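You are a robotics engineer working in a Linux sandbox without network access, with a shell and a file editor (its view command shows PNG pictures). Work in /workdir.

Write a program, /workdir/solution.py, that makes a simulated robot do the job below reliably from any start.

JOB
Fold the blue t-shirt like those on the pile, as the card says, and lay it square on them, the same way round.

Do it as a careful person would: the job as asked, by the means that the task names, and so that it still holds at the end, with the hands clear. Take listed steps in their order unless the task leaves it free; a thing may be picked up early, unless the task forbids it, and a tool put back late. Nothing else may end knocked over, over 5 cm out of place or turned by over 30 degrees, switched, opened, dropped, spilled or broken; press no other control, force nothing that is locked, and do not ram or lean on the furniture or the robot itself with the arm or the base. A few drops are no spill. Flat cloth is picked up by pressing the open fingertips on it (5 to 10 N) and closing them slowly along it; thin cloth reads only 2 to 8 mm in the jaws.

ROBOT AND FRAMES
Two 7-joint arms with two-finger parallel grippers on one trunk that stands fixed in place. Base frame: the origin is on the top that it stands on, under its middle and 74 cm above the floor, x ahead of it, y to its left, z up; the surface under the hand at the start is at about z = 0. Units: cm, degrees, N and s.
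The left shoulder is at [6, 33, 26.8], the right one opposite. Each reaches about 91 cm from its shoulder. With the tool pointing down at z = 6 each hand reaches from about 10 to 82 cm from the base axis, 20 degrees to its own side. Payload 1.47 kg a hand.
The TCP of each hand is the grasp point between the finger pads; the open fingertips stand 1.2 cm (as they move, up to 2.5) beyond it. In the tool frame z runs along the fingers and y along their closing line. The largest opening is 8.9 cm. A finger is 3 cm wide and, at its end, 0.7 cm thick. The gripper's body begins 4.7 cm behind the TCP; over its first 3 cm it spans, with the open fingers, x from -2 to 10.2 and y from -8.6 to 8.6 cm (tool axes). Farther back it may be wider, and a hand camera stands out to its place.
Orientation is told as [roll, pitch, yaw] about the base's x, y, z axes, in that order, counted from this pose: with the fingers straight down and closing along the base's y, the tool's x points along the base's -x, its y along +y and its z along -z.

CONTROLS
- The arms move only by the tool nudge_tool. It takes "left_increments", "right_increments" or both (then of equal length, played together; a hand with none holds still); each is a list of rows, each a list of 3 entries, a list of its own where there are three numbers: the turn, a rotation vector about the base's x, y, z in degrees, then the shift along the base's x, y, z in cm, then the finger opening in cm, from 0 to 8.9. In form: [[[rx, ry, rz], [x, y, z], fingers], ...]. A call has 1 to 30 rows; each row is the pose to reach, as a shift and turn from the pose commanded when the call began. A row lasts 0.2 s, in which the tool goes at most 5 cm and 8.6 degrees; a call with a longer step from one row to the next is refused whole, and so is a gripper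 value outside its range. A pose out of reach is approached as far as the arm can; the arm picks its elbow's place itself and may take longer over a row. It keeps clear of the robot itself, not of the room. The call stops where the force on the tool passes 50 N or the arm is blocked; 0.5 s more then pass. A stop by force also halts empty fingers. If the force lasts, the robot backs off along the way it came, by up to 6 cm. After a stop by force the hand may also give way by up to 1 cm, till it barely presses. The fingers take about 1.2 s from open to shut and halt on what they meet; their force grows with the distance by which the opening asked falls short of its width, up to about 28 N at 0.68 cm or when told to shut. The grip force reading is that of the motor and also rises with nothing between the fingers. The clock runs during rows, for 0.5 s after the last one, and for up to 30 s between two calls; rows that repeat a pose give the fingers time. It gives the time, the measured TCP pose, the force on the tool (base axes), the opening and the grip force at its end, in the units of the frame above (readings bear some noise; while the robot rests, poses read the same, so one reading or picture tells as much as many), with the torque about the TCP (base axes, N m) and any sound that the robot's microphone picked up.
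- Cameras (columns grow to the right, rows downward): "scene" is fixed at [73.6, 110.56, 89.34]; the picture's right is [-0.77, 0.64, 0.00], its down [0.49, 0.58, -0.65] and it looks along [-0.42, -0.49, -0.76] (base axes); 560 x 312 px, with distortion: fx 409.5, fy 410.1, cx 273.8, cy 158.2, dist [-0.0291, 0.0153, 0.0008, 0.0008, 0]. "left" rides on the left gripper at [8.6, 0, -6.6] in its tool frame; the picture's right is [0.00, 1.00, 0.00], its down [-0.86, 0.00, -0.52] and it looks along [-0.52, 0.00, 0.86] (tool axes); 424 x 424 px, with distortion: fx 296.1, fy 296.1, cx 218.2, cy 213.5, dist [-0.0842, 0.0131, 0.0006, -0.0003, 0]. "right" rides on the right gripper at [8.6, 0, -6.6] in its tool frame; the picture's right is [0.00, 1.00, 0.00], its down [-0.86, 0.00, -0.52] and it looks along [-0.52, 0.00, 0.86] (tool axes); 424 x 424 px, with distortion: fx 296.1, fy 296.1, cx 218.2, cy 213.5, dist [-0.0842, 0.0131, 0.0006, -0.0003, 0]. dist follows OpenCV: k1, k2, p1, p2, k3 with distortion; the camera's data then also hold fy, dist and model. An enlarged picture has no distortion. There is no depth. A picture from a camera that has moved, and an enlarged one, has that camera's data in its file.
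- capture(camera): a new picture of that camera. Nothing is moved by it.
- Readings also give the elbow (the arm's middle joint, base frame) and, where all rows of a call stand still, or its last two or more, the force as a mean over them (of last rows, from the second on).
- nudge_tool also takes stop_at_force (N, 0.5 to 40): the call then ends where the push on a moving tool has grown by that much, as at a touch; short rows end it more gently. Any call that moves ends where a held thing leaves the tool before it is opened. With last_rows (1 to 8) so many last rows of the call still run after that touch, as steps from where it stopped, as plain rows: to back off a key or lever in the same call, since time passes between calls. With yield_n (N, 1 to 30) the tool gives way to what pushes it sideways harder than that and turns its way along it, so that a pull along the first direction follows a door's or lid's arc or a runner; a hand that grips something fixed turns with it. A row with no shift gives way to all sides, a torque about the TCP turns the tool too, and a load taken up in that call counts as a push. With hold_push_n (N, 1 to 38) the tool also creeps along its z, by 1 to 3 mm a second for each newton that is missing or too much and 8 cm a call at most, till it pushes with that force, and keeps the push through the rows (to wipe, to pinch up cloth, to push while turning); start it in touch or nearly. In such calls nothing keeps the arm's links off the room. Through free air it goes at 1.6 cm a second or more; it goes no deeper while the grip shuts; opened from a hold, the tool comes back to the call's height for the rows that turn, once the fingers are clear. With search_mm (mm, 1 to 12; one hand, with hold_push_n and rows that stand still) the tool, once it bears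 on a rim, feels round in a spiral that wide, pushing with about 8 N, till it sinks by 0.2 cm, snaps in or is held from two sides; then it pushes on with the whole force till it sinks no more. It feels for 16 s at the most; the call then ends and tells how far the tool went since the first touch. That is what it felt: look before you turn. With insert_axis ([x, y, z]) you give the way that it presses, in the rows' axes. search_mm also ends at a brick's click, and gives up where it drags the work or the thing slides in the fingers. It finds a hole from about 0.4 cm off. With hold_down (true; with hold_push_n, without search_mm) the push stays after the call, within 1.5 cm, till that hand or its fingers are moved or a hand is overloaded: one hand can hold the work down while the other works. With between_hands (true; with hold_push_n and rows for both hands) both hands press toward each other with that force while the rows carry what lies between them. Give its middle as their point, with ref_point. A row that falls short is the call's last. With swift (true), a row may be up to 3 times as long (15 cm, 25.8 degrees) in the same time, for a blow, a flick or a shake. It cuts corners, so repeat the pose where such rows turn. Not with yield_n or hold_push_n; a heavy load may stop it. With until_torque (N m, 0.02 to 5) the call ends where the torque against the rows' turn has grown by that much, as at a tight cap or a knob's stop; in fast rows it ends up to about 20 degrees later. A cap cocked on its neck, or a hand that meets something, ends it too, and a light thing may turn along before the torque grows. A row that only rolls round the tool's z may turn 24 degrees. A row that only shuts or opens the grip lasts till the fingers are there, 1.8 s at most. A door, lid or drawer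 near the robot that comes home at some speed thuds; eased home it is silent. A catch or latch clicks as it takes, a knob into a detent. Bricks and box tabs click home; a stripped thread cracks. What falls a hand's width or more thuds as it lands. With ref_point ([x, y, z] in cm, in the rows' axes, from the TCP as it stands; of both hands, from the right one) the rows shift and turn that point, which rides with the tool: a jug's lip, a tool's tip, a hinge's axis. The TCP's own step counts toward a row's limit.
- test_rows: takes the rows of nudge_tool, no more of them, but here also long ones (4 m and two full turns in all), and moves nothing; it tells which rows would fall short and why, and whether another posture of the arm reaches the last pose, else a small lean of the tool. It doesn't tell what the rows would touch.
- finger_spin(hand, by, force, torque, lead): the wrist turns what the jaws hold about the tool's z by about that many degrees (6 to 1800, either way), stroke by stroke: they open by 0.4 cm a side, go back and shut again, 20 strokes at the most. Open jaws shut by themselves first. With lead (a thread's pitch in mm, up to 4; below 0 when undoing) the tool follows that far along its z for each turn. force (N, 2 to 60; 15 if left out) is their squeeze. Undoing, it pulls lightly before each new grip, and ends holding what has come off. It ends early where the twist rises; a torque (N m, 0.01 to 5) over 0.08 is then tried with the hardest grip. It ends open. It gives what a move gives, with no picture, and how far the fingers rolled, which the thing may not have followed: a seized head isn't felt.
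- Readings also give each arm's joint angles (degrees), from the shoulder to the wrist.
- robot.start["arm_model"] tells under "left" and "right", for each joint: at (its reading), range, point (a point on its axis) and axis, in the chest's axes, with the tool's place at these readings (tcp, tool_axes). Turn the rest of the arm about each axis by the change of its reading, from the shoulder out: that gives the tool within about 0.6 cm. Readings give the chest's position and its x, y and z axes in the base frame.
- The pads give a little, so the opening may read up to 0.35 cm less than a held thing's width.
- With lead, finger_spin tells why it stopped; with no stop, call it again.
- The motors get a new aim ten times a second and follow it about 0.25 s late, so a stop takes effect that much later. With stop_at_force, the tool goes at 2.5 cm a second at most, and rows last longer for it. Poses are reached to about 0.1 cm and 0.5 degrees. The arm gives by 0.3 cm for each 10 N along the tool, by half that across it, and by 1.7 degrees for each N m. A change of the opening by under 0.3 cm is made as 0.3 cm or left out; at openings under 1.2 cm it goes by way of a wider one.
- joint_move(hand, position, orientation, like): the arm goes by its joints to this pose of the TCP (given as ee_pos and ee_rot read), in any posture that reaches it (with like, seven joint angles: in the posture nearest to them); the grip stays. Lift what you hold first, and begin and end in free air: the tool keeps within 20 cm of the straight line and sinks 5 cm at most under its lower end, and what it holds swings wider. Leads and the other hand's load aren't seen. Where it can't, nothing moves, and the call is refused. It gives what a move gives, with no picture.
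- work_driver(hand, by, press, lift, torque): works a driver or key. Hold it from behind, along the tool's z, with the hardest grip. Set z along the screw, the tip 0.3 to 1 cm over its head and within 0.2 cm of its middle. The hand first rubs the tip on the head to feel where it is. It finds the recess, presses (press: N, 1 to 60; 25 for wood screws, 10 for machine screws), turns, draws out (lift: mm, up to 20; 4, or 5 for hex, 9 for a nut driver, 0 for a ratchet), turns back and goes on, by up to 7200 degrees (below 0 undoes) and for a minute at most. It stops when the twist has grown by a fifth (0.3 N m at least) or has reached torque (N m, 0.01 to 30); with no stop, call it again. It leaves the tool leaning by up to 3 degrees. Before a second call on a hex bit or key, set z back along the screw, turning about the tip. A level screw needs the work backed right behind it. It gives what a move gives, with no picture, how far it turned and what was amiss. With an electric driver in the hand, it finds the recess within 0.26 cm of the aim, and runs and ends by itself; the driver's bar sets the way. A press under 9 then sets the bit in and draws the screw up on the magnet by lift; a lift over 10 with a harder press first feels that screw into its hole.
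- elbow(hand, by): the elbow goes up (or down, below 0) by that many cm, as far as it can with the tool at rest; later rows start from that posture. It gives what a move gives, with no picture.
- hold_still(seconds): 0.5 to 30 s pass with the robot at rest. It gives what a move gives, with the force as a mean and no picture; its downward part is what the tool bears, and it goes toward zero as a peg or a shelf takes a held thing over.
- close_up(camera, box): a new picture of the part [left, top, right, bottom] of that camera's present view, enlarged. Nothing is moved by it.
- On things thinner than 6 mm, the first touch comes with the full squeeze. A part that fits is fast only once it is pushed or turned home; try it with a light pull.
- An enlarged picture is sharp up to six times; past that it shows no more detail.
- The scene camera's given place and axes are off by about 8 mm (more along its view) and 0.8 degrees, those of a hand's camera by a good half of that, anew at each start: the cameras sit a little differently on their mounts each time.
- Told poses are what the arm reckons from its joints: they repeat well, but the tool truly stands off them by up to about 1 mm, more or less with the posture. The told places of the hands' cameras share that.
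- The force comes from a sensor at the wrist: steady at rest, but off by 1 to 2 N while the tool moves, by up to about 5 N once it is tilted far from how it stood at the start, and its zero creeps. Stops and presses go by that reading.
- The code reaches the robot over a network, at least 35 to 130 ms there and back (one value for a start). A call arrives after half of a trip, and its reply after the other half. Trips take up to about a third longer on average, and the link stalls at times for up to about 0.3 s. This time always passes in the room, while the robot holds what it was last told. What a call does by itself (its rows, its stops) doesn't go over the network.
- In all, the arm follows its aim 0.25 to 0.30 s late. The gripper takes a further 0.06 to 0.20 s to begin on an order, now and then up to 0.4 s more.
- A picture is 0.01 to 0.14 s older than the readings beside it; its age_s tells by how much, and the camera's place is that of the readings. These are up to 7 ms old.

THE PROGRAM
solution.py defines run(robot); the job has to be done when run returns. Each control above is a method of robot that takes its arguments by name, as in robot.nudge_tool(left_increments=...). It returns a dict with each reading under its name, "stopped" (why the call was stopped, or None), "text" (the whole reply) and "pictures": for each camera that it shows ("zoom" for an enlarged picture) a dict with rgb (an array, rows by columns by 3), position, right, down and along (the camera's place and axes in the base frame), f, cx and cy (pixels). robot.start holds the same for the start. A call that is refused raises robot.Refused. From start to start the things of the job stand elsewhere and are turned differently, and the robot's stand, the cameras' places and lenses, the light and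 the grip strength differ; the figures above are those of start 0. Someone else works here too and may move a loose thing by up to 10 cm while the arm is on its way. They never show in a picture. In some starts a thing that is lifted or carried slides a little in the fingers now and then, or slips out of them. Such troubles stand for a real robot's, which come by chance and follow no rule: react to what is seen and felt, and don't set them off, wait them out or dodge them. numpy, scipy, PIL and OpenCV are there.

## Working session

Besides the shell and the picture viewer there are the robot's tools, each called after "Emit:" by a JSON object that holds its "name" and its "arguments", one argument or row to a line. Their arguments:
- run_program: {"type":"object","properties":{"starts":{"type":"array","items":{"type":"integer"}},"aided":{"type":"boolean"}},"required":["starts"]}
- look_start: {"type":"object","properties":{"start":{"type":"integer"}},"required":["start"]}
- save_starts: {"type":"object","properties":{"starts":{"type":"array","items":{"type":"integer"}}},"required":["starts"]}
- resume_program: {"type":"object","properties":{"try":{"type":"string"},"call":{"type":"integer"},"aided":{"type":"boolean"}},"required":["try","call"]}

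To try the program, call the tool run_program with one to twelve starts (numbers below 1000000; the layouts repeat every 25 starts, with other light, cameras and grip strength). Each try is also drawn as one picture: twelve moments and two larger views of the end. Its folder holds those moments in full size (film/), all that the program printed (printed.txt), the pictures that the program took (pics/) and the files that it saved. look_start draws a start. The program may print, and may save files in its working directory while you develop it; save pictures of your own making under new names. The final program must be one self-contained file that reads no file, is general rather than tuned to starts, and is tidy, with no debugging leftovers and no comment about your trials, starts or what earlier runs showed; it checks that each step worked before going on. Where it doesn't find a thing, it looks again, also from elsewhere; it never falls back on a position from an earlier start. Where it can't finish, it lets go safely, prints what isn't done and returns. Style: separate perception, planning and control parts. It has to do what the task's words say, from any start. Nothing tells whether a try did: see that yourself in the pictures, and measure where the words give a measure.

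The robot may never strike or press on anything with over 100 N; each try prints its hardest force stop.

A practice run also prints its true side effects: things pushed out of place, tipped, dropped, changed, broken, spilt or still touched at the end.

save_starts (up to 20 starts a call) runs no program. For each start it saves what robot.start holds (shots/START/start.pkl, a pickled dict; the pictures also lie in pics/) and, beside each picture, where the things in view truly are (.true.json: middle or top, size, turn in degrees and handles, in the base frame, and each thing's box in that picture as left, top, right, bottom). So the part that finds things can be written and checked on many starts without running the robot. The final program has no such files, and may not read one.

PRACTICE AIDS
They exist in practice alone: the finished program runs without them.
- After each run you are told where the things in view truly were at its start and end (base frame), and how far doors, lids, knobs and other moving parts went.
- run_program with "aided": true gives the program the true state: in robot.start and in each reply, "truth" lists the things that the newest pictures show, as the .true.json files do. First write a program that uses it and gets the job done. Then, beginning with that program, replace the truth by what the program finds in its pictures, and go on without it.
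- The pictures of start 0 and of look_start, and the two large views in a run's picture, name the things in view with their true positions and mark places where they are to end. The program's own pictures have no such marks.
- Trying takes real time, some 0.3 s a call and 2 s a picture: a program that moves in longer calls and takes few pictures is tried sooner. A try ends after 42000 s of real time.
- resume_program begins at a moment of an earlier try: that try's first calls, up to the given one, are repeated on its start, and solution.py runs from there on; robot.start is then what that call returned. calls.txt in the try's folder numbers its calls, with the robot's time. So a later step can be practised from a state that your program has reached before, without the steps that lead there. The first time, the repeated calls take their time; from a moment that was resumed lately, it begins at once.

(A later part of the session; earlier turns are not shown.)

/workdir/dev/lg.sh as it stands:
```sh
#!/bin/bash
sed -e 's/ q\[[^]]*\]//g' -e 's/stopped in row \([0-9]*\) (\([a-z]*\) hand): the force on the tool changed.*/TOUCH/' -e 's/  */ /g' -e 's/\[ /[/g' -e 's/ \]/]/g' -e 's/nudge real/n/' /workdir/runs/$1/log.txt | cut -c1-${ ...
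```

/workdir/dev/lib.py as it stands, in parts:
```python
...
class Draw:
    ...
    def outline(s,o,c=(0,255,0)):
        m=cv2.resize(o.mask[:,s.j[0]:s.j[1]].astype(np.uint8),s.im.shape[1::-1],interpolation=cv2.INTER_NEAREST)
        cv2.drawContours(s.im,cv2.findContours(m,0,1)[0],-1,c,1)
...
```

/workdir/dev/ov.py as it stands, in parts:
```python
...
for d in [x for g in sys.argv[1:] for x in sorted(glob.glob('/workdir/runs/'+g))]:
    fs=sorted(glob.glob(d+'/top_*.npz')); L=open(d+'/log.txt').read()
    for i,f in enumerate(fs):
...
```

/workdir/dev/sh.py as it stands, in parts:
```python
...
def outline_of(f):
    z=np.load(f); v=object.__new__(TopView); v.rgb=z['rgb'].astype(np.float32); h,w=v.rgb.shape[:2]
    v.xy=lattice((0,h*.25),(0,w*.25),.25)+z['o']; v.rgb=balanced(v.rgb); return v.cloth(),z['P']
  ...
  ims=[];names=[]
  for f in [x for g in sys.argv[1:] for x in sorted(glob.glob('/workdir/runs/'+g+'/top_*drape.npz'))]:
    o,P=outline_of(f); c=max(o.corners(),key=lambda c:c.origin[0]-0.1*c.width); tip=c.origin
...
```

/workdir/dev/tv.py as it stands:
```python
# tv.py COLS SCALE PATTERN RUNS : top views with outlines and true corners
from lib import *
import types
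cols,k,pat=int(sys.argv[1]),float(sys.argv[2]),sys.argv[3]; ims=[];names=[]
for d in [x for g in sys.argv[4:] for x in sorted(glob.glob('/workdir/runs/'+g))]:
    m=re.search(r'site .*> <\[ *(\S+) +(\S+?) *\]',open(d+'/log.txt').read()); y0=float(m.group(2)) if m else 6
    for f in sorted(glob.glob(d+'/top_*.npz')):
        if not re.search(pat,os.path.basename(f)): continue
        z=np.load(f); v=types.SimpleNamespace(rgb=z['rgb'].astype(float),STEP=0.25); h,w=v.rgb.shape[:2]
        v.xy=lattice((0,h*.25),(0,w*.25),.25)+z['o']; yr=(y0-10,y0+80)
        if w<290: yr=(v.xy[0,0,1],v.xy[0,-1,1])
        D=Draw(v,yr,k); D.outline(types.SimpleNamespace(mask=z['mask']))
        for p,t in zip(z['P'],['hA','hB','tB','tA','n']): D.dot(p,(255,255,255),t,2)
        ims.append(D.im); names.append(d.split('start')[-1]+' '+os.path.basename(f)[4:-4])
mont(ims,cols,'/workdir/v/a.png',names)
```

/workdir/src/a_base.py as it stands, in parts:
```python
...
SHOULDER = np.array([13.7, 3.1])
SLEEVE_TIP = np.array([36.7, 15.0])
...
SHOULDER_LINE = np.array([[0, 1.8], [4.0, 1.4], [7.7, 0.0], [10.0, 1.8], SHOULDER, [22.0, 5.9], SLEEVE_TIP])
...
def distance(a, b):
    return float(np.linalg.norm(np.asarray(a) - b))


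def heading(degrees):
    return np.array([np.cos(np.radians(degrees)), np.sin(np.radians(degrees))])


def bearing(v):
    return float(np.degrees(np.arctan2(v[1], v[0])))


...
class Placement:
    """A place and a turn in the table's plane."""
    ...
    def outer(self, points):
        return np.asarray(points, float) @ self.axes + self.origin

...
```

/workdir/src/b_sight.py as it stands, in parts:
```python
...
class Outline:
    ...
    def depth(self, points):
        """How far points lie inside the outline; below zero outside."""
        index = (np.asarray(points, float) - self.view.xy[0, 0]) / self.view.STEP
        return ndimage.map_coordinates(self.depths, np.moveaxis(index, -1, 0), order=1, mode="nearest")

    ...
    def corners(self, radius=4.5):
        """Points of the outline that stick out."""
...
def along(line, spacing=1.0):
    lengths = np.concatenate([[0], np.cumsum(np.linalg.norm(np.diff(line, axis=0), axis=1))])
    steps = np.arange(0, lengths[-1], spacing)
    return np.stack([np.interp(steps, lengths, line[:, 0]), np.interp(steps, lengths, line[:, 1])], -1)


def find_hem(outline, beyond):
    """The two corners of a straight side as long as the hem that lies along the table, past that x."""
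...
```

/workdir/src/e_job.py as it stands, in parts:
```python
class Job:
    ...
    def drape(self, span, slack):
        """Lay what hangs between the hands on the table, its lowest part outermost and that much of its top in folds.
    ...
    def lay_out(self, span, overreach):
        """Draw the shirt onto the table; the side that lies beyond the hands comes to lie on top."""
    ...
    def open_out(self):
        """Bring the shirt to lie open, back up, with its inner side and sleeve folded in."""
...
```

```bash
cd /workdir/dev; cat > /tmp/y.py <<'E'
from sh import *
def fs(outline, tip, side):
    seam = (SLEEVE_TIP - SHOULDER)*[side,1]
    ring = tip + np.linalg.norm(seam) * heading(side*np.arange(-75.0, -135.0, -0.5)).T
    turn = Placement([0, 0], bearing(tip - ring[(outline.depth(ring) > 0).argmax()]) - bearing(seam))
    shirt = Placement(tip - turn.outer(SLEEVE_TIP*[side,1]), turn.angle)
    return abs(outline.depth(shirt.outer(along(SHOULDER_LINE[1:])*[side,1]))).max(),abs(outline.depth(shirt.outer(along(SHOULDER_LINE[4:])*[side,1]))).max()
rows=[]
for d in sorted(glob.glob('/workdir/runs/0[23][0-9]_*')):
    if int(d[14:17])<28 or not os.path.exists(d+'/log.txt'): continue
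    log=open(d+'/log.txt').read()
    dr=re.findall(r'>> drape \((\S+) *(\d*)\)',log); F=sorted(glob.glob(d+'/top_*drape.npz'))
    for (span,slack),f in zip(dr,F):
        o,P=outline_of(f); edge=o.view.xy[-1,0,0]-1.75; cs=o.corners(); y0=o.view.xy[0,0,1]+40
        c=max(cs,key=lambda c:c.origin[0]-0.1*c.width); dp=min(cs,key=lambda c:c.origin[1])
        N=['hA','hB','tB','tA','n']
        def lab(p):
            ds=np.linalg.norm(P[:,:2]-p,axis=1); return N[ds.argmin()]+'%2.0f'%ds.min()
        span=float(span); h=find_hem(o,edge-24)
        if h: k='HEM'
        else: k=lab(c.origin)[0] if float(lab(c.origin)[-2:])<3.5 else 'x'
        rows.append((k,'%s %s sp%.0f s%s R %s L %s low %s out%.0f w%.0f pos%.2f'%(k,d[15:].replace('_start','/')+'/'+f[-13:-10],span,slack,lab(dp.origin),lab([edge-34,y0+span]),lab(c.origin),c.origin[0]-edge+34,c.width,(c.origin[1]-y0)/span)+('' if h else ' fit %.1f %.1f mir %.1f %.1f'%(*fs(o,c.origin,1),*fs(o,c.origin,-1)))))
for k,r in sorted(rows):
    if k!='HEM' or not(' R t' in r and ' L t' in r) or float(r.split(' sp')[1][:2])<62: print(r)
E
PYTHONPATH=.:$PYTHONPATH python /tmp/y.py
```

```text
HEM 28/15/039 sp60 s R tA 3 L tB 1 low hB 2 out34 w126 pos0.88
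HEM 34/72/224 sp61 s37 R tB 2 L tA 3 low hA 1 out26 w107 pos0.81
HEM 34/86/114 sp53 s32 R hA 0 L tB 5 low hB 0 out33 w100 pos0.69
HEM 34/86/126 sp47 s29 R hA 2 L hB 0 low tA 1 out35 w84 pos0.10
h 32/43/149 sp67 s32 R hA 1 L tB 3 low hB 0 out13 w107 pos0.33 fit 6.8 5.2 mir 5.1 4.6
h 34/58/119 sp76 s32 R n 6 L hA 2 low hB 1 out14 w113 pos0.69 fit 6.4 5.1 mir 15.6 14.5
h 34/58/131 sp67 s37 R n 4 L hB 3 low hA 1 out14 w114 pos0.88 fit 4.5 1.3 mir 11.0 9.7
h 34/58/143 sp76 s37 R n 5 L hA 3 low hB 1 out9 w97 pos0.70 fit 3.6 3.6 mir 10.9 9.2
h 34/58/192 sp61 s37 R tB 2 L tA 4 low hB 0 out19 w113 pos0.35 fit 9.0 8.0 mir 2.5 0.5
h 34/58/202 sp61 s37 R hB 1 L tA 1 low hB 1 out10 w108 pos-0.01 fit 35.1 25.7 mir 2.6 2.6
h 34/58/211 sp61 s37 R hB 2 L tA 2 low hB 2 out8 w102 pos-0.02 fit 35.4 25.9 mir 2.0 2.1
h 34/65/063 sp58 s32 R tB 2 L tA 4 low hA 3 out22 w104 pos0.62 fit 2.5 0.8 mir 30.9 25.6
h 34/65/083 sp72 s32 R hA 1 L tB 4 low hB 1 out9 w106 pos0.34 fit 7.6 3.3 mir 4.5 2.0
h 34/71/151 sp57 s37 R tA 1 L tB 4 low hB 0 out20 w103 pos0.62 fit 2.4 0.6 mir 7.5 6.1
h 34/71/240 sp47 s32 R tA 2 L tB 4 low hA 1 out10 w106 pos0.38 fit 16.9 10.0 mir 2.4 2.5
h 34/86/079 sp64 s32 R tB 2 L tA 4 low hB 0 out10 w106 pos0.61 fit 4.0 4.1 mir 2.1 2.1
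t 28/1/042 sp67 s R tA 1 L hB 1 low tB 3 out27 w117 pos0.75 fit 1.1 1.2 mir 17.9 17.1
t 28/10/056 sp78 s R tA 2 L hB 0 low tB 3 out20 w118 pos0.69 fit 0.9 0.8 mir 12.5 11.4
t 28/15/051 sp75 s R tA 1 L hB 3 low tB 3 out16 w112 pos0.75 fit 1.2 1.2 mir 13.4 12.4
t 28/21/053 sp76 s R tA 1 L hB 0 low tB 2 out21 w114 pos0.68 fit 0.7 0.8 mir 15.6 14.6
t 29/26/062 sp77 s29 R tA 2 L hB 0 low tB 3 out24 w120 pos0.66 fit 1.1 1.1 mir 17.5 16.6
t 29/40/039 sp70 s37 R tA 2 L hB 3 low tB 2 out21 w112 pos0.74 fit 1.0 0.9 mir 17.3 16.5
t 29/40/063 sp74 s29 R tA 1 L hB 1 low tB 2 out25 w116 pos0.68 fit 0.8 0.8 mir 18.5 17.8
t 29/48/039 sp61 s37 R tA 3 L hB 2 low tB 3 out19 w112 pos0.78 fit 0.9 1.0 mir 18.2 16.5
t 29/48/063 sp73 s29 R tA 3 L hB 0 low tB 2 out24 w103 pos0.69 fit 0.7 0.6 mir 15.6 14.7
t 29/56/057 sp77 s29 R tA 1 L hB 0 low tB 2 out24 w115 pos0.66 fit 0.6 0.5 mir 15.2 14.2
t 31/28/042 sp74 s37 R tA 1 L hB 3 low tB 3 out18 w114 pos0.72 fit 1.4 1.0 mir 15.2 14.2
t 31/28/067 sp75 s29 R tA 2 L hB 2 low tB 2 out24 w116 pos0.66 fit 2.3 1.0 mir 18.8 18.0
t 31/44/040 sp66 s37 R tA 3 L hB 6 low tB 3 out24 w113 pos0.73 fit 0.9 0.9 mir 20.4 19.8
t 31/44/063 sp76 s29 R tA 2 L hB 1 low tB 3 out24 w105 pos0.67 fit 1.0 0.8 mir 17.8 17.0
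t 31/50/047 sp72 s37 R tA 1 L hB 3 low tB 3 out17 w112 pos0.70 fit 3.1 1.1 mir 17.2 15.5
t 31/50/078 sp64 s37 R n 2 L hA 1 low tB 3 out11 w123 pos0.41 fit 7.8 2.5 mir 2.9 2.5
t 31/50/088 sp41 s37 R tB 9 L hA 2 low tA 3 out20 w109 pos0.52 fit 2.0 1.5 mir 7.9 7.3
t 31/50/118 sp76 s29 R tA 3 L hB 1 low tB 2 out19 w101 pos0.71 fit 1.2 1.2 mir 15.3 14.4
t 31/50/165 sp62 s37 R tA 7 L hB 3 low tB 2 out13 w135 pos0.67 fit 2.7 0.8 mir 18.1 16.5
t 31/50/196 sp64 s37 R n 4 L hB 4 low tA 2 out12 w114 pos0.13 fit 28.5 20.8 mir 5.1 2.9
t 31/50/205 sp76 s37 R tA 0 L hB 4 low tB 2 out10 w142 pos0.74 fit 1.3 0.8 mir 12.1 10.4
t 31/61/041 sp72 s37 R tA 1 L hB 2 low tB 3 out21 w120 pos0.76 fit 1.0 1.0 mir 15.1 14.1
t 31/61/065 sp73 s29 R tA 3 L hB 1 low tB 2 out26 w122 pos0.66 fit 0.8 0.8 mir 20.2 19.5
t 32/27/065 sp76 s29 R tA 0 L hB 2 low tB 3 out22 w115 pos0.68 fit 1.4 1.4 mir 15.8 15.0
t 32/29/056 sp74 s29 R tA 1 L hB 1 low tB 2 out23 w112 pos0.67 fit 0.9 0.9 mir 18.5 17.8
t 32/30/057 sp77 s29 R tA 1 L hB 0 low tB 3 out24 w115 pos0.68 fit 1.0 1.0 mir 13.1 12.0
t 32/32/052 sp60 s32 R tA 2 L hB 2 low tB 3 out28 w119 pos0.77 fit 1.2 1.2 mir 19.8 19.6
t 32/32/072 sp72 s32 R tB 2 L hA 3 low tA 3 out14 w105 pos0.82 fit 0.6 0.6 mir 10.1 8.7
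t 32/32/094 sp76 s29 R tB 2 L hA 0 low tA 3 out24 w112 pos0.66 fit 0.8 0.8 mir 16.6 15.7
t 32/34/056 sp78 s29 R tA 1 L hB 1 low tB 3 out22 w120 pos0.66 fit 1.3 1.3 mir 15.4 14.5
t 32/37/045 sp72 s32 R tA 2 L hB 1 low tB 2 out23 w117 pos0.70 fit 1.1 1.1 mir 14.0 13.0
t 32/37/070 sp73 s29 R tA 3 L hB 1 low tB 3 out23 w114 pos0.64 fit 1.0 1.0 mir 17.1 16.3
t 32/39/063 sp76 s29 R tA 2 L hB 1 low tB 3 out23 w111 pos0.68 fit 0.9 1.0 mir 16.3 15.4
t 32/41/043 sp67 s32 R tA 2 L hB 3 low tB 2 out30 w117 pos0.72 fit 1.0 0.9 mir 18.1 18.1
t 32/41/068 sp75 s29 R tA 1 L hB 1 low tB 2 out24 w120 pos0.62 fit 1.2 1.0 mir 20.9 20.2
t 32/42/065 sp79 s29 R tA 1 L hB 1 low tB 3 out24 w129 pos0.67 fit 1.1 1.2 mir 13.8 12.7
t 32/43/063 sp78 s29 R tA 2 L hB 3 low tB 2 out23 w108 pos0.69 fit 1.2 0.8 mir 15.0 14.1
t 32/45/045 sp76 s32 R tA 2 L hB 2 low tB 2 out22 w116 pos0.70 fit 1.3 1.3 mir 14.8 13.8
t 32/45/068 sp75 s29 R tA 2 L hB 3 low tB 2 out24 w115 pos0.68 fit 0.9 0.9 mir 17.3 16.5
t 32/49/044 sp65 s32 R tA 1 L hB 5 low tB 3 out30 w117 pos0.74 fit 1.0 1.0 mir 16.8 16.8
t 32/49/067 sp76 s29 R tA 1 L hB 0 low tB 2 out24 w118 pos0.69 fit 1.0 1.0 mir 14.2 13.2
t 34/51/065 sp71 s29 R tA 1 L hB 2 low tB 3 out22 w101 pos0.71 fit 0.6 0.5 mir 17.1 16.3
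t 34/53/053 sp66 s32 R tA 1 L hB 3 low tB 3 out29 w112 pos0.72 fit 0.9 0.9 mir 19.3 19.3
t 34/53/075 sp72 s29 R tA 3 L hB 0 low tB 3 out26 w112 pos0.68 fit 0.9 0.8 mir 19.1 18.4
t 34/58/059 sp76 s32 R hB 2 L tA 1 low tB 2 out26 w120 pos0.30 fit 31.3 25.5 mir 0.9 0.9
t 34/58/081 sp76 s29 R tB 3 L hA 2 low tA 3 out24 w112 pos0.67 fit 1.3 0.9 mir 17.3 16.5
t 34/58/179 sp61 s32 R hB 5 L tA 5 low tB 2 out22 w124 pos0.39 fit 8.3 8.3 mir 1.9 1.0
t 34/60/079 sp67 s32 R n 2 L hB 7 low tA 2 out16 w112 pos0.21 fit 26.8 20.6 mir 7.9 5.1
t 34/60/089 sp69 s37 R tA 2 L hB 7 low tB 3 out18 w116 pos0.72 fit 1.5 0.7 mir 15.4 14.4
t 34/60/113 sp77 s29 R tA 3 L hB 1 low tB 2 out26 w109 pos0.66 fit 0.9 0.9 mir 14.4 13.4
t 34/63/045 sp74 s32 R tA 1 L hB 1 low tB 3 out24 w118 pos0.73 fit 1.1 1.1 mir 12.3 11.1
t 34/63/069 sp72 s29 R tA 2 L hB 0 low tB 3 out23 w108 pos0.66 fit 1.0 0.9 mir 17.8 17.0
t 34/65/125 sp63 s37 R hB 5 L n 4 low tA 2 out14 w116 pos0.76 fit 5.2 4.2 mir 19.3 17.7
t 34/65/137 sp68 s37 R hB 8 L tA 3 low tB 2 out20 w119 pos0.31 fit 6.7 6.6 mir 1.9 0.9
t 34/65/159 sp72 s29 R tB 3 L hA 1 low tA 2 out23 w124 pos0.68 fit 0.8 0.7 mir 20.0 19.3
t 34/71/056 sp73 s32 R tA 1 L hB 2 low tB 3 out23 w109 pos0.69 fit 0.9 0.7 mir 16.9 16.1
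t 34/71/082 sp71 s29 R tA 1 L hB 1 low tB 2 out20 w114 pos0.57 fit 3.7 1.0 mir 6.3 6.4
t 34/71/110 sp74 s29 R tA 2 L hB 0 low tB 2 out18 w111 pos0.59 fit 3.3 2.3 mir 6.6 6.6
t 34/71/135 sp66 s29 R tA 2 L hB 0 low tB 2 out19 w126 pos0.54 fit 5.9 5.8 mir 5.7 5.6
t 34/71/196 sp70 s32 R hB 1 L n 5 low tB 2 out12 w112 pos0.49 fit 3.3 3.2 mir 2.9 2.9
t 34/72/068 sp72 s32 R hB 3 L tA 3 low tB 2 out18 w115 pos0.28 fit 24.0 18.6 mir 1.3 0.6
t 34/72/089 sp74 s29 R tB 3 L hA 0 low tA 3 out24 w119 pos0.68 fit 1.9 0.8 mir 19.3 18.6
t 34/72/193 sp47 s37 R n 7 L hA 4 low tA 3 out10 w139 pos0.07 fit 23.3 15.9 mir 3.3 3.2
t 34/72/212 sp67 s32 R tB 2 L hA 1 low tA 3 out20 w113 pos0.72 fit 1.7 1.7 mir 20.2 19.5
t 34/72/236 sp76 s29 R tB 2 L hA 1 low tA 3 out20 w113 pos0.63 fit 0.9 1.0 mir 7.5 7.4
t 34/73/117 sp58 s37 R hA13 L tA 4 low tB 2 out12 w125 pos0.75 fit 3.3 3.3 mir 17.7 16.1
t 34/73/149 sp76 s29 R tB 2 L hA 0 low tA 2 out25 w113 pos0.69 fit 0.8 0.8 mir 16.4 15.5
t 34/73/236 sp66 s32 R n 3 L hA 4 low tB 3 out10 w123 pos0.29 fit 19.7 13.7 mir 3.2 3.2
t 34/73/246 sp63 s37 R tB 6 L hA 5 low tA 2 out19 w107 pos0.71 fit 1.5 0.5 mir 6.7 6.6
t 34/75/063 sp76 s29 R tB 3 L hA 2 low tA 2 out23 w112 pos0.69 fit 0.8 0.8 mir 16.0 15.1
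t 34/81/058 sp78 s29 R tA 3 L hB 1 low tB 3 out24 w100 pos0.68 fit 0.8 0.7 mir 14.2 13.1
t 34/81/182 sp42 s37 R n 9 L hA 1 low tB 2 out19 w114 pos0.62 fit 2.0 1.6 mir 26.3 19.1
t 34/81/202 sp76 s32 R tB 3 L hA 1 low tA 2 out20 w106 pos0.69 fit 1.1 0.5 mir 14.6 13.6
t 34/81/226 sp74 s29 R tB 3 L hA 1 low tA 2 out22 w113 pos0.69 fit 1.9 1.1 mir 15.6 14.7
t 34/86/058 sp58 s32 R n10 L hA 5 low tB 2 out8 w118 pos0.00 fit 27.6 19.7 mir 4.3 4.3
t 34/86/151 sp50 s32 R tA 8 L hB10 low tA 0 out10 w108 pos0.10 fit 30.6 21.8 mir 4.1 4.0
t 34/86/171 sp72 s32 R tA 2 L hB 2 low tB 3 out20 w108 pos0.69 fit 1.3 1.0 mir 17.1 16.3
t 34/86/226 sp47 s32 R n14 L hB 1 low tA 2 out15 w103 pos0.08 fit 27.3 20.9 mir 7.0 6.9
t 34/86/247 sp59 s32 R tA 0 L hA 8 low tB 3 out32 w108 pos0.74 fit 1.0 0.7 mir 20.6 20.6
x 31/50/058 sp53 s37 R tA 3 L tB 4 low n 7 out14 w112 pos0.44 fit 7.9 1.7 mir 2.6 2.1
x 31/50/176 sp51 s37 R tA 7 L tB 3 low n 7 out16 w121 pos0.52 fit 2.9 2.0 mir 3.9 1.5
x 34/58/159 sp58 s37 R n 5 L hA 4 low hB 6 out14 w106 pos0.72 fit 4.2 4.1 mir 6.6 2.6
x 34/65/096 sp50 s37 R hA 4 L tB 3 low hB10 out9 w89 pos-0.19 fit 31.1 25.1 mir 1.9 2.0
x 34/65/115 sp68 s32 R hA 3 L n 1 low hB15 out15 w102 pos0.25 fit 26.3 21.0 mir 5.4 3.9
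x 34/65/250 sp45 s32 R n 7 L hA14 low tA 7 out10 w151 pos0.10 fit 25.5 19.0 mir 3.1 2.4
x 34/71/211 sp54 s37 R hA 8 L tB 3 low tA 8 out35 w139 pos0.47 fit 5.1 5.1 mir 4.6 4.6
x 34/72/169 sp67 s32 R n 6 L hB 9 low hA18 out20 w99 pos0.74 fit 3.6 0.8 mir 19.1 18.3
x 34/72/180 sp65 s37 R n 4 L hA 6 low tA 4 out9 w137 pos0.30 fit 16.1 9.7 mir 3.8 2.4
x 34/73/061 sp67 s32 R hB 5 L n 5 low hA10 out9 w123 pos0.12 fit 30.0 21.6 mir 3.0 1.2
x 34/73/071 sp62 s37 R hB 4 L tA 4 low hA 9 out9 w140 pos0.21 fit 24.2 16.4 mir 1.8 0.9
x 34/73/084 sp50 s37 R hB 3 L n 5 low hA 8 out7 w120 pos-0.15 fit 32.1 24.8 mir 3.5 1.8
x 34/73/104 sp63 s32 R hB10 L tA 3 low hB11 out10 w135 pos0.12 fit 29.0 21.2 mir 2.9 1.0
x 34/81/149 sp56 s32 R n14 L hA 2 low n 5 out9 w118 pos0.17 fit 23.2 15.6 mir 1.9 1.9
x 34/81/169 sp68 s32 R n 3 L hA 1 low tA 6 out8 w101 pos0.44 fit 1.8 1.8 mir 3.2 3.2
x 34/86/094 sp57 s37 R tB 5 L hB 3 low tA13 out34 w67 pos0.52 fit 5.5 3.5 mir 4.8 4.4
```

```bash
cd /workdir; for r in 81 51 53 63 60 72 75; do echo == $r; dev/lg.sh 034_start$r 200 | awk '/>> fold_outer_side/{f=1} f' | grep -E 'inner|outer \[|width|frame|sideways|bulge|parcel <|folding_line' | head -9; dev/lg.sh 034_start$r 200 | grep -A1 '>> fold_across' | tail -1 >/dev/null;  done; python dev/tv.py 4 1.3 'fold_outer' '034_*'
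```

```text
== 81
 frame <[11. 8.4] -1.0 > miss 0.4 len 66.25 corner 
 inner [14. 14. 14. 13.8 14.2 14.2 14. 14.2 14.2 14.8]
 outer [13.2 13.8 13.5 13.5 13.5 13.8 14.2 14.2 14.2 14.5]
 width [27.2 27.8 27.5 27.2 27.8 28. 28.2 28.5 28.5 29.2]
 = folding_line <[11. 5.6] -1.0 >
 = sideways_shift 1.0
 parcel <[12.8 48.5] -90.4 [35.1 29.4]> mark <[1.1 0.5] -1.0 > collar True
 = bulge 1.8
== 51
 frame <[17.2 7.8] -0.3 > miss 0.6 len 66.5 corner 
 inner [13.8 13.5 13.2 13. 13. 13.2 13.2 13.2 13.5 14.2]
 outer [14.5 14.4 14. 13.8 13.5 13.5 13.5 13.5 14. 14.]
 width [28.2 27.9 27.2 26.8 26.5 26.8 26.8 26.8 27.5 28.2]
 = folding_line <[19.9 -0.] 2.0 >
 = sideways_shift 0.1
 parcel <[17.6 43.4] -85.4 [36.9 29.4]> mark <[0.7 -0.5] -1.5 > collar True
 = bulge 1.1
 = finish_parcel <[17.6 43.4] -85.4 [36.9 29.4]>
== 53
 frame <[16.8 7.9] 0.6 > miss 0.4 len 66.5 corner 
 inner [13.8 13.5 13.2 13.2 13.2 13.2 13. 13.2 13.5 13.5]
 outer [14.2 13.9 13.8 13.8 13.5 13.5 13.8 13.8 13.8 13.2]
 width [28. 27.4 27. 27. 26.8 26.8 26.8 27. 27.2 26.8]
 = folding_line <[20.3 -0.9] 3.4 >
 = sideways_shift 0.3
 parcel <[16.4 42.9] -83.7 [36.9 29.]> mark <[0.3 -0.4] -2.5 > collar True
 = bulge 0.5
 = finish_parcel <[16.4 42.9] -83.7 [36.9 29.]>
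== 63
 frame <[11.8 8.6] 0.5 > miss 0.4 len 66.75 corner 
 inner [14. 14. 13.8 13.6 13.5 13.5 13.5 13.8 13.5 14.]
 outer [13.2 13.5 13.5 13.5 14. 14. 14. 14. 14.2 14.]
 width [27.2 27.5 27.2 27.1 27.5 27.5 27.5 27.8 27.8 28.]
 = folding_line <[11.8 5.7] 0.5 >
 = sideways_shift 0.5
 parcel <[13.4 51.5] -79.7 [35.6 29.]> mark <[0.7 0.3] 2.0 > collar True
 = bulge 0.6
 = finish_parcel <[13.4 51.5] -79.7 [35.6 29.]>
== 60
 frame <[18.4 3.9] -0.4 > miss 0.5 len 66.0 corner 
 inner [13.5 13.5 13.2 13.2 13.5 13.5 13.5 13.5 13.5 13.8]
 outer [14.2 14.2 14.2 14.2 14.2 14.5 14.2 14.2 14. 13.8]
 width [27.8 27.8 27.5 27.5 27.8 28. 27.8 27.8 27.5 27.5]
 = folding_line <[20.1 -0.1] 1.2 >
 = sideways_shift 0.4
 parcel <[19.9 43.5] -88.7 [36.7 29.1]> mark <[0.1 0.3] 0.0 > collar True
 = bulge 0.2
 = finish_parcel <[19.9 43.5] -88.7 [36.7 29.1]>
== 72
 frame <[15.7 7.2] -0.4 > miss 0.4 len 66.25 corner 
 inner [13.8 13.5 13.5 13.2 13.2 13.2 13.2 13.2 13.5 13.5]
 outer [14.2 14.2 14. 14. 14.2 14.5 14.5 14.5 14. 13.5]
 width [28. 27.8 27.5 27.2 27.5 27.8 27.8 27.8 27.5 27.]
 = folding_line <[19.6 0.8] 3.0 >
 = sideways_shift -1.3
 parcel <[16. 43.6] -86.4 [36.2 28.3]> mark <[1.2 0.5] 1.0 > collar True
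 = bulge 0.2
 = finish_parcel <[16. 43.6] -86.4 [36.2 28.3]>
== 75
 frame <[36.6 -12.2] 0.7 > miss 0.4 len 67.0 corner 
 inner [14. 13.8 13.5 13.5 13.5 13.5 13.2 13.2 13. 13.2]
 outer [13.8 13.8 13.8 13.8 14. 14. 14. 13.8 13.5 13.2]
 width [27.8 27.5 27.2 27.2 27.5 27.5 27.2 27. 26.5 26.5]
 = folding_line <[36.6 -33.9] 0.5 >
 = sideways_shift 0.0
 parcel <[36.4 9.1] -88.0 [37.6 28.7]> mark <[0.4 0.1] 3.0 > collar True
 = bulge 0.8
 = finish_parcel <[36.4 9.1] -88.0 [37.6 28.7]>
```

View /workdir/v/a.png

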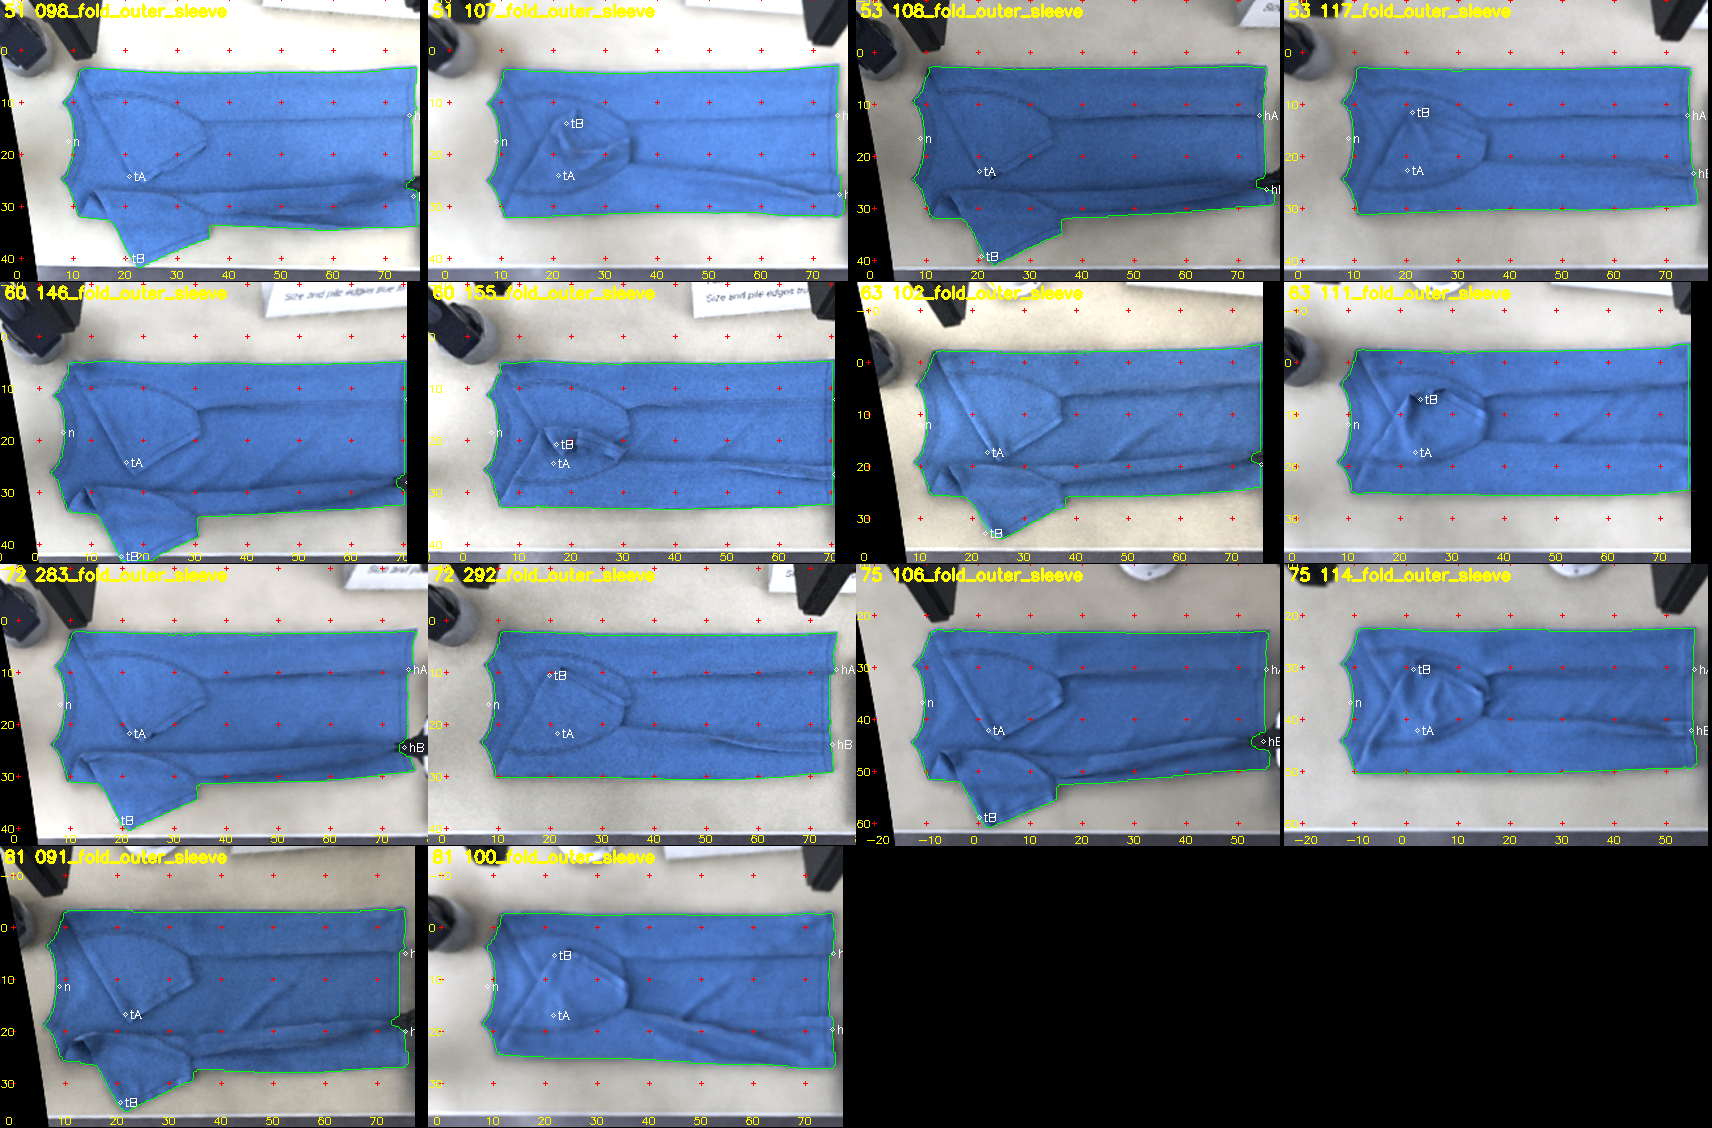

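```bash
cd /workdir/dev; cat > /tmp/y.py <<'E'
from sh import *
N=['hA','hB','tB','tA','n']
for d in sorted(glob.glob('/workdir/runs/0[23][0-9]_*')):
    if int(d[14:17])<29: continue
    F=sorted(glob.glob(d+'/top_*open_out.npz'))[1::2]
    if '034' in d: F+=sorted(glob.glob(d+'/top_*lay_out.npz'))[:3]+glob.glob(d+'/top_*finish*.npz')
    for f in F:
        o,P=outline_of(f); edge=o.view.xy[-1,0,0]-1.75; cs=o.corners(3.0); m=o.points.mean(0)
        def lab(p):
            ds=np.linalg.norm(P[:,:2]-p,axis=1); return N[ds.argmin()]+'%2.0f'%ds.min()
        out=''
        for k,kx in ((0,0),(1,0),(2,0),(4,0),(2,0.5),(4,1)):
            c=min(cs,key=lambda c:c.width+90*(c.origin[0]>edge-1)-k*distance(c.origin,m)-kx*c.origin[0]); out+=' | %s w%3.0f d%2.0f'%(lab(c.origin).rjust(4),c.width,distance(c.origin,m))
        print(f[15:-4].replace('_start','/').replace('top_','')[:16].ljust(16),'A%4.0f'%(len(o.points)/16),out)
E
PYTHONPATH=.:$PYTHONPATH python /tmp/y.py
```

```text
29/26/033_open_o A 452  | tA 2 w 87 d15 | tA 2 w 87 d15 | tA 2 w 87 d15 | tA 2 w 87 d15 | tA 2 w 87 d15 | tA 2 w 87 d15
29/40/021_open_o A 448  | tA 2 w100 d14 | tA 2 w100 d14 | tA 2 w100 d14 | tA 2 w100 d14 | tA 2 w100 d14 | tA 2 w100 d14
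29/48/021_open_o A 450  | tA 2 w 85 d15 | tA 2 w 85 d15 | tA 2 w 85 d15 | tA 2 w 85 d15 | tA 2 w 85 d15 | tA 2 w 85 d15
29/56/025_open_o A 451  | tA 2 w 94 d15 | tA 2 w 94 d15 | tA 2 w 94 d15 | tA 2 w 94 d15 | tA 2 w 94 d15 | tA 2 w 94 d15
31/28/024_open_o A 457  | tA 2 w 91 d15 | tA 2 w 91 d15 | tA 2 w 91 d15 | tA 2 w 91 d15 | tA 2 w 91 d15 | tA 2 w 91 d15
31/28/132_open_o A1076  | tB20 w114 d22 | tB20 w114 d22 | tB20 w114 d22 | tB20 w114 d22 | tB20 w114 d22 | tB20 w114 d22
31/44/022_open_o A 439  | tA 2 w 91 d15 | tA 2 w 91 d15 | tA 2 w 91 d15 | tA 2 w 91 d15 | tA 2 w 91 d15 | tA 2 w 91 d15
31/50/021_open_o A 445  | tA 2 w 91 d15 | tA 2 w 91 d15 | tA 2 w 91 d15 | tA 2 w 91 d15 | tA 2 w 91 d15 | tA 2 w 91 d15
31/50/147_open_o A 500  | tA 7 w125 d15 | tA 7 w125 d15 | tA 7 w125 d15 | tA 7 w125 d15 | tA 7 w125 d15 | tA 7 w125 d15
31/61/023_open_o A 455  | tA 2 w 90 d15 | tA 2 w 90 d15 | tA 2 w 90 d15 | tA 2 w 90 d15 | tA 2 w 90 d15 | tA 2 w 90 d15
32/27/033_open_o A 453  | tA 2 w 91 d15 | tA 2 w 91 d15 | tA 2 w 91 d15 | tA 2 w 91 d15 | tA 2 w 91 d15 | tA 2 w 91 d15
32/27/151_open_o A 912  | hA 6 w103 d19 | hA 6 w103 d19 | hA 6 w103 d19 | hA 6 w103 d19 | hA28 w115 d21 | hA28 w115 d21
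32/29/024_open_o A 458  | tA 3 w 85 d15 | tA 3 w 85 d15 | tA 3 w 85 d15 | tA 3 w 85 d15 | tA 3 w 85 d15 | tA 3 w 85 d15
32/30/025_open_o A 441  | tA 3 w 87 d15 | tA 3 w 87 d15 | tA 3 w 87 d15 | tA 3 w 87 d15 | tA 3 w 87 d15 | tA 3 w 87 d15
32/30/168_open_o A 695  | tB 3 w 88 d11 | tB 3 w 88 d11 | tB 3 w 88 d11 |  n 5 w122 d22 | tB 3 w 88 d11 | hB 4 w134 d21
32/32/033_open_o A 451  | tA 2 w 94 d15 | tA 2 w 94 d15 | tA 2 w 94 d15 | tA 2 w 94 d15 | tA 2 w 94 d15 | tA 2 w 94 d15
32/32/129_open_o A2582  | hB 9 w 97 d39 | hB 9 w 97 d39 | hB 9 w 97 d39 | hB 9 w 97 d39 | hB 9 w 97 d39 | hB 9 w 97 d39
32/34/024_open_o A 437  | tA 2 w 89 d14 | tA 2 w 89 d14 | tA 2 w 89 d14 | tA 2 w 89 d14 | tA 2 w 89 d14 | tA 2 w 89 d14
32/37/025_open_o A 450  | tA 2 w 95 d15 | tA 2 w 95 d15 | tA 2 w 95 d15 | tA 2 w 95 d15 | tA 2 w 95 d15 | tA 2 w 95 d15
32/39/033_open_o A 452  | tA 2 w 83 d15 | tA 2 w 83 d15 | tA 2 w 83 d15 | tA 2 w 83 d15 | tA 2 w 83 d15 | tA 2 w 83 d15
32/41/024_open_o A 440  | tA 2 w 82 d15 | tA 2 w 82 d15 | tA 2 w 82 d15 | tA 2 w 82 d15 | tA 2 w 82 d15 | tA 2 w 82 d15
32/42/033_open_o A 442  | tA 2 w 88 d15 | tA 2 w 88 d15 | tA 2 w 88 d15 | tA 2 w 88 d15 | tA 2 w 88 d15 | tA 2 w 88 d15
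32/43/032_open_o A 457  | tA 2 w 93 d15 | tA 2 w 93 d15 | tA 2 w 93 d15 | tA 2 w 93 d15 | tA 2 w 93 d15 | tA 2 w 93 d15
32/43/126_open_o A 721  | hA 4 w114 d29 | hA 4 w114 d29 | hA 4 w114 d29 | hA 4 w114 d29 | hA 4 w114 d29 | hA 4 w114 d29
32/45/025_open_o A 455  | tA 2 w 88 d15 | tA 2 w 88 d15 | tA 2 w 88 d15 | tA 2 w 88 d15 | tA 2 w 88 d15 | tA 2 w 88 d15
32/49/025_open_o A 460  | tA 2 w 84 d15 | tA 2 w 84 d15 | tA 2 w 84 d15 | tA 2 w 84 d15 | tA 2 w 84 d15 | tA 2 w 84 d15
32/49/138_open_o A 941  | tA27 w115 d21 | tA27 w115 d21 | tA27 w115 d21 | tA27 w115 d21 | tA27 w117 d21 | tA27 w117 d21
34/51/033_open_o A 447  | tA 2 w 89 d15 | tA 2 w 89 d15 | tA 2 w 89 d15 | tA 2 w 89 d15 | tA 2 w 89 d15 | tA 2 w 89 d15
34/51/076_lay_ou A2155  | hA 1 w112 d38 | hA 1 w112 d38 | hA 1 w112 d38 | hA 1 w112 d38 | hA 1 w112 d38 | hA 1 w112 d38
34/51/089_lay_ou A2518  | hB 1 w103 d38 | hB 1 w103 d38 | hB 1 w103 d38 | hB 1 w103 d38 | hB 1 w103 d38 | hB 1 w103 d38
34/51/119_finish A1019  | tB29 w110 d23 | tB29 w110 d23 | tB29 w110 d23 | tB29 w110 d23 | tB23 w120 d22 | tB23 w120 d22
34/53/034_open_o A 438  | tA 2 w 85 d15 | tA 2 w 85 d15 | tA 2 w 85 d15 | tA 2 w 85 d15 | tA 2 w 85 d15 | tA 2 w 85 d15
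34/53/086_lay_ou A2373  | hA 0 w 97 d37 | hA 0 w 97 d37 | hA 0 w 97 d37 | hA 0 w 97 d37 | hA 0 w 97 d37 | hA 0 w 97 d37
34/53/099_lay_ou A2493  | hA 9 w106 d38 | hA 9 w106 d38 | hA 9 w106 d38 | hA 9 w106 d38 | hB 0 w113 d38 | hB 0 w113 d38
34/53/129_finish A1000  | hA28 w115 d21 | hA28 w115 d21 | hA28 w115 d21 | tB20 w117 d22 | tB20 w117 d22 | tB20 w117 d22
34/58/040_open_o A 662  | hB 6 w111 d18 | hB 6 w111 d18 | hB 6 w111 d18 | hB 6 w111 d18 | hB 6 w111 d18 | hA 3 w140 d22
34/58/100_open_o A 817  |  n 7 w114 d28 |  n 7 w114 d28 |  n 7 w114 d28 |  n 7 w114 d28 |  n 7 w114 d28 |  n 7 w114 d28
34/60/043_open_o A 731  | hB 5 w 98 d13 | hB 5 w 98 d13 | tB 4 w115 d28 | tB 4 w115 d28 | tB 4 w115 d28 | tB 4 w115 d28
34/60/060_open_o A 625  |  n 8 w100 d18 |  n 8 w100 d18 |  n 8 w100 d18 |  n 8 w100 d18 |  n 8 w100 d18 |  n 8 w100 d18
34/60/124_lay_ou A2357  |  n 7 w113 d35 |  n 7 w113 d35 |  n 7 w113 d35 |  n 7 w113 d35 |  n 8 w115 d34 |  n 8 w115 d34
34/60/137_lay_ou A2463  | hA 8 w 93 d38 | hA 8 w 93 d38 | hA 8 w 93 d38 | hA 8 w 93 d38 | hA 8 w 93 d38 | hA 8 w 93 d38
34/60/167_finish A1000  | tA27 w115 d22 | tA27 w115 d22 | tA27 w115 d22 | tA27 w115 d22 | tB18 w124 d22 | tB18 w124 d22
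34/63/025_open_o A 446  | tA 2 w 95 d14 | tA 2 w 95 d14 | tA 2 w 95 d14 | tA 2 w 95 d14 | tA 2 w 95 d14 | tA 2 w 95 d14
34/63/080_lay_ou A2374  | hA 3 w112 d36 | hA 3 w112 d36 | hA 3 w112 d36 | hA 3 w112 d36 | hA 3 w112 d36 | hA 3 w112 d36
34/63/093_lay_ou A2581  | hA 8 w 90 d39 | hA 8 w 90 d39 | hA 8 w 90 d39 | hA 8 w 90 d39 | hB 2 w100 d38 | hB 2 w100 d38
34/63/122_finish A 970  | tB27 w108 d22 | tB27 w108 d22 | tB27 w108 d22 | tB27 w108 d22 | tA25 w115 d22 | tA25 w115 d22
34/65/044_open_o A 481  | tB 4 w124 d16 | tB 4 w124 d16 | tB 4 w124 d16 | tB 4 w124 d16 | tB 4 w124 d16 | tB 4 w124 d16
34/65/219_open_o A2287  | hB19 w100 d39 | hB19 w100 d39 | hB19 w100 d39 | hB19 w100 d39 | hB19 w100 d39 | hB19 w100 d39
34/65/170_lay_ou A2225  | hA 1 w 85 d35 | hA 1 w 85 d35 | hA 1 w 85 d35 | hA 1 w 85 d35 | hA 1 w 85 d35 | hA 1 w 85 d35
34/65/183_lay_ou A2449  |  n14 w110 d37 |  n14 w110 d37 |  n14 w110 d37 |  n14 w110 d37 |  n 8 w112 d37 |  n 8 w112 d37
34/65/196_lay_ou A2083  | hA10 w 97 d38 | hA10 w 97 d38 | hA10 w 97 d38 | hA10 w 97 d38 | hA10 w 97 d38 | hA10 w 97 d38
34/71/037_open_o A 532  | tA 2 w110 d11 | tA 2 w110 d11 | tA 2 w110 d11 | tB 6 w143 d20 | tA 2 w110 d11 | tB 6 w143 d20
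34/71/177_open_o A1017  | hB 0 w101 d28 | hB 0 w101 d28 | hB 0 w101 d28 | hB 0 w101 d28 | hB 0 w101 d28 | hB 0 w101 d28
34/72/049_open_o A 582  | tB 6 w116 d18 | hB 1 w117 d19 | hB 1 w117 d19 | hB 1 w117 d19 | hB 1 w117 d19 | hB 1 w117 d19
34/72/146_open_o A 836  |  n 5 w114 d23 | hA 8 w114 d24 | hA 8 w114 d24 | hA 8 w114 d24 | hA 8 w114 d24 | hA 8 w114 d24
34/72/100_lay_ou A2389  |  n 7 w 99 d33 |  n 7 w 99 d33 |  n 7 w 99 d33 | hA 8 w104 d36 | hB 1 w111 d37 | hB 1 w111 d37
34/72/113_lay_ou A2536  | hB 7 w 99 d39 | hB 7 w 99 d39 | hB 7 w 99 d39 | hB 7 w 99 d39 | hB 7 w 99 d39 | hB 7 w 99 d39
34/72/126_lay_ou A2266  | hB 8 w101 d37 | hB 8 w101 d37 | hB 8 w101 d37 | hB 8 w101 d37 | hB 8 w101 d37 | hB 8 w101 d37
34/72/308_finish A 961  | tB22 w112 d22 | tB22 w112 d22 | tB22 w112 d22 | tB22 w112 d22 | tB22 w112 d22 | tB22 w112 d22
34/73/038_open_o A 632  | hA 5 w138 d22 | hA 5 w138 d22 | hA 5 w138 d22 | hA 5 w138 d22 | hA 5 w138 d22 | hA 5 w138 d22
34/73/209_open_o A2394  | hB19 w102 d38 | hB19 w102 d38 | hB19 w102 d38 | hB19 w102 d38 | hB19 w102 d38 | hB19 w102 d38
34/73/160_lay_ou A2276  | hA 0 w 70 d35 | hA 0 w 70 d35 | hA 0 w 70 d35 | hA 0 w 70 d35 | hA 0 w 70 d35 | hA 0 w 70 d35
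34/73/173_lay_ou A2521  | hB 9 w102 d39 | hB 9 w102 d39 | hB 9 w102 d39 | hB 9 w102 d39 | hB 9 w102 d39 | hB 9 w102 d39
34/73/186_lay_ou A2241  | hA 8 w107 d38 | hA 8 w107 d38 | hA 8 w107 d38 | hA 8 w107 d38 | hB 8 w111 d37 | hB 8 w111 d37
34/75/044_open_o A 682  | tB 3 w103 d22 | tB 3 w103 d22 | tB 3 w103 d22 | tB 3 w103 d22 | tB 3 w103 d22 | tB 3 w103 d22
34/75/073_lay_ou A2376  | hA 2 w 94 d37 | hA 2 w 94 d37 | hA 2 w 94 d37 | hA 2 w 94 d37 | hB 1 w106 d37 | hB 1 w106 d37
34/75/085_lay_ou A2527  | hB 8 w104 d39 | hB 8 w104 d39 | hB 8 w104 d39 | hB 8 w104 d39 | hB 8 w104 d39 | hA 1 w123 d38
34/75/098_lay_ou A2571  | hA 8 w106 d39 | hA 8 w106 d39 | hA 8 w106 d39 | hA 8 w106 d39 | hA 8 w106 d39 | hB 1 w127 d37
34/75/129_finish A1011  | tA25 w118 d22 | tA25 w118 d22 | tA25 w118 d22 | tA25 w118 d22 | tA25 w118 d22 | tA25 w118 d22
34/81/025_open_o A 434  | tA 2 w 93 d14 | tA 2 w 93 d14 | tA 2 w 93 d14 | tA 2 w 93 d14 | tA 2 w 93 d14 | tA 2 w 93 d14
34/81/122_open_o A1010  | hB 9 w115 d22 | hB 9 w115 d22 | hB 9 w115 d22 | hB 9 w115 d22 | hB 9 w115 d22 | hB 9 w115 d22
34/81/069_lay_ou A2360  | hA 1 w109 d37 | hA 1 w109 d37 | hA 1 w109 d37 | hA 1 w109 d37 | hA 1 w109 d37 | hA 1 w109 d37
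34/81/082_lay_ou A2538  | hA 8 w109 d38 | hA 8 w109 d38 | hA 8 w109 d38 | hA 8 w109 d38 | hB 1 w109 d38 | hB 1 w109 d38
34/81/237_lay_ou A2135  | hA 7 w106 d34 | hA 7 w106 d34 | hA 1 w109 d37 | hA 1 w109 d37 | hB 0 w114 d36 | hB 0 w114 d36
34/81/111_finish A 975  | hB 8 w113 d21 | hB 8 w113 d21 | hB 8 w113 d21 | hB 8 w113 d21 | hB 8 w113 d21 | hB 8 w113 d21
34/86/039_open_o A 528  | tB 8 w102 d11 | tB 8 w104 d17 | tB 8 w104 d17 | tB 8 w104 d17 | tB 8 w104 d17 | tB 8 w104 d17
34/86/203_open_o A1026  | tB11 w 92 d14 | tB11 w 92 d14 | tB11 w 92 d14 | hB 1 w124 d29 | hB 1 w124 d29 | tA 2 w128 d28
```

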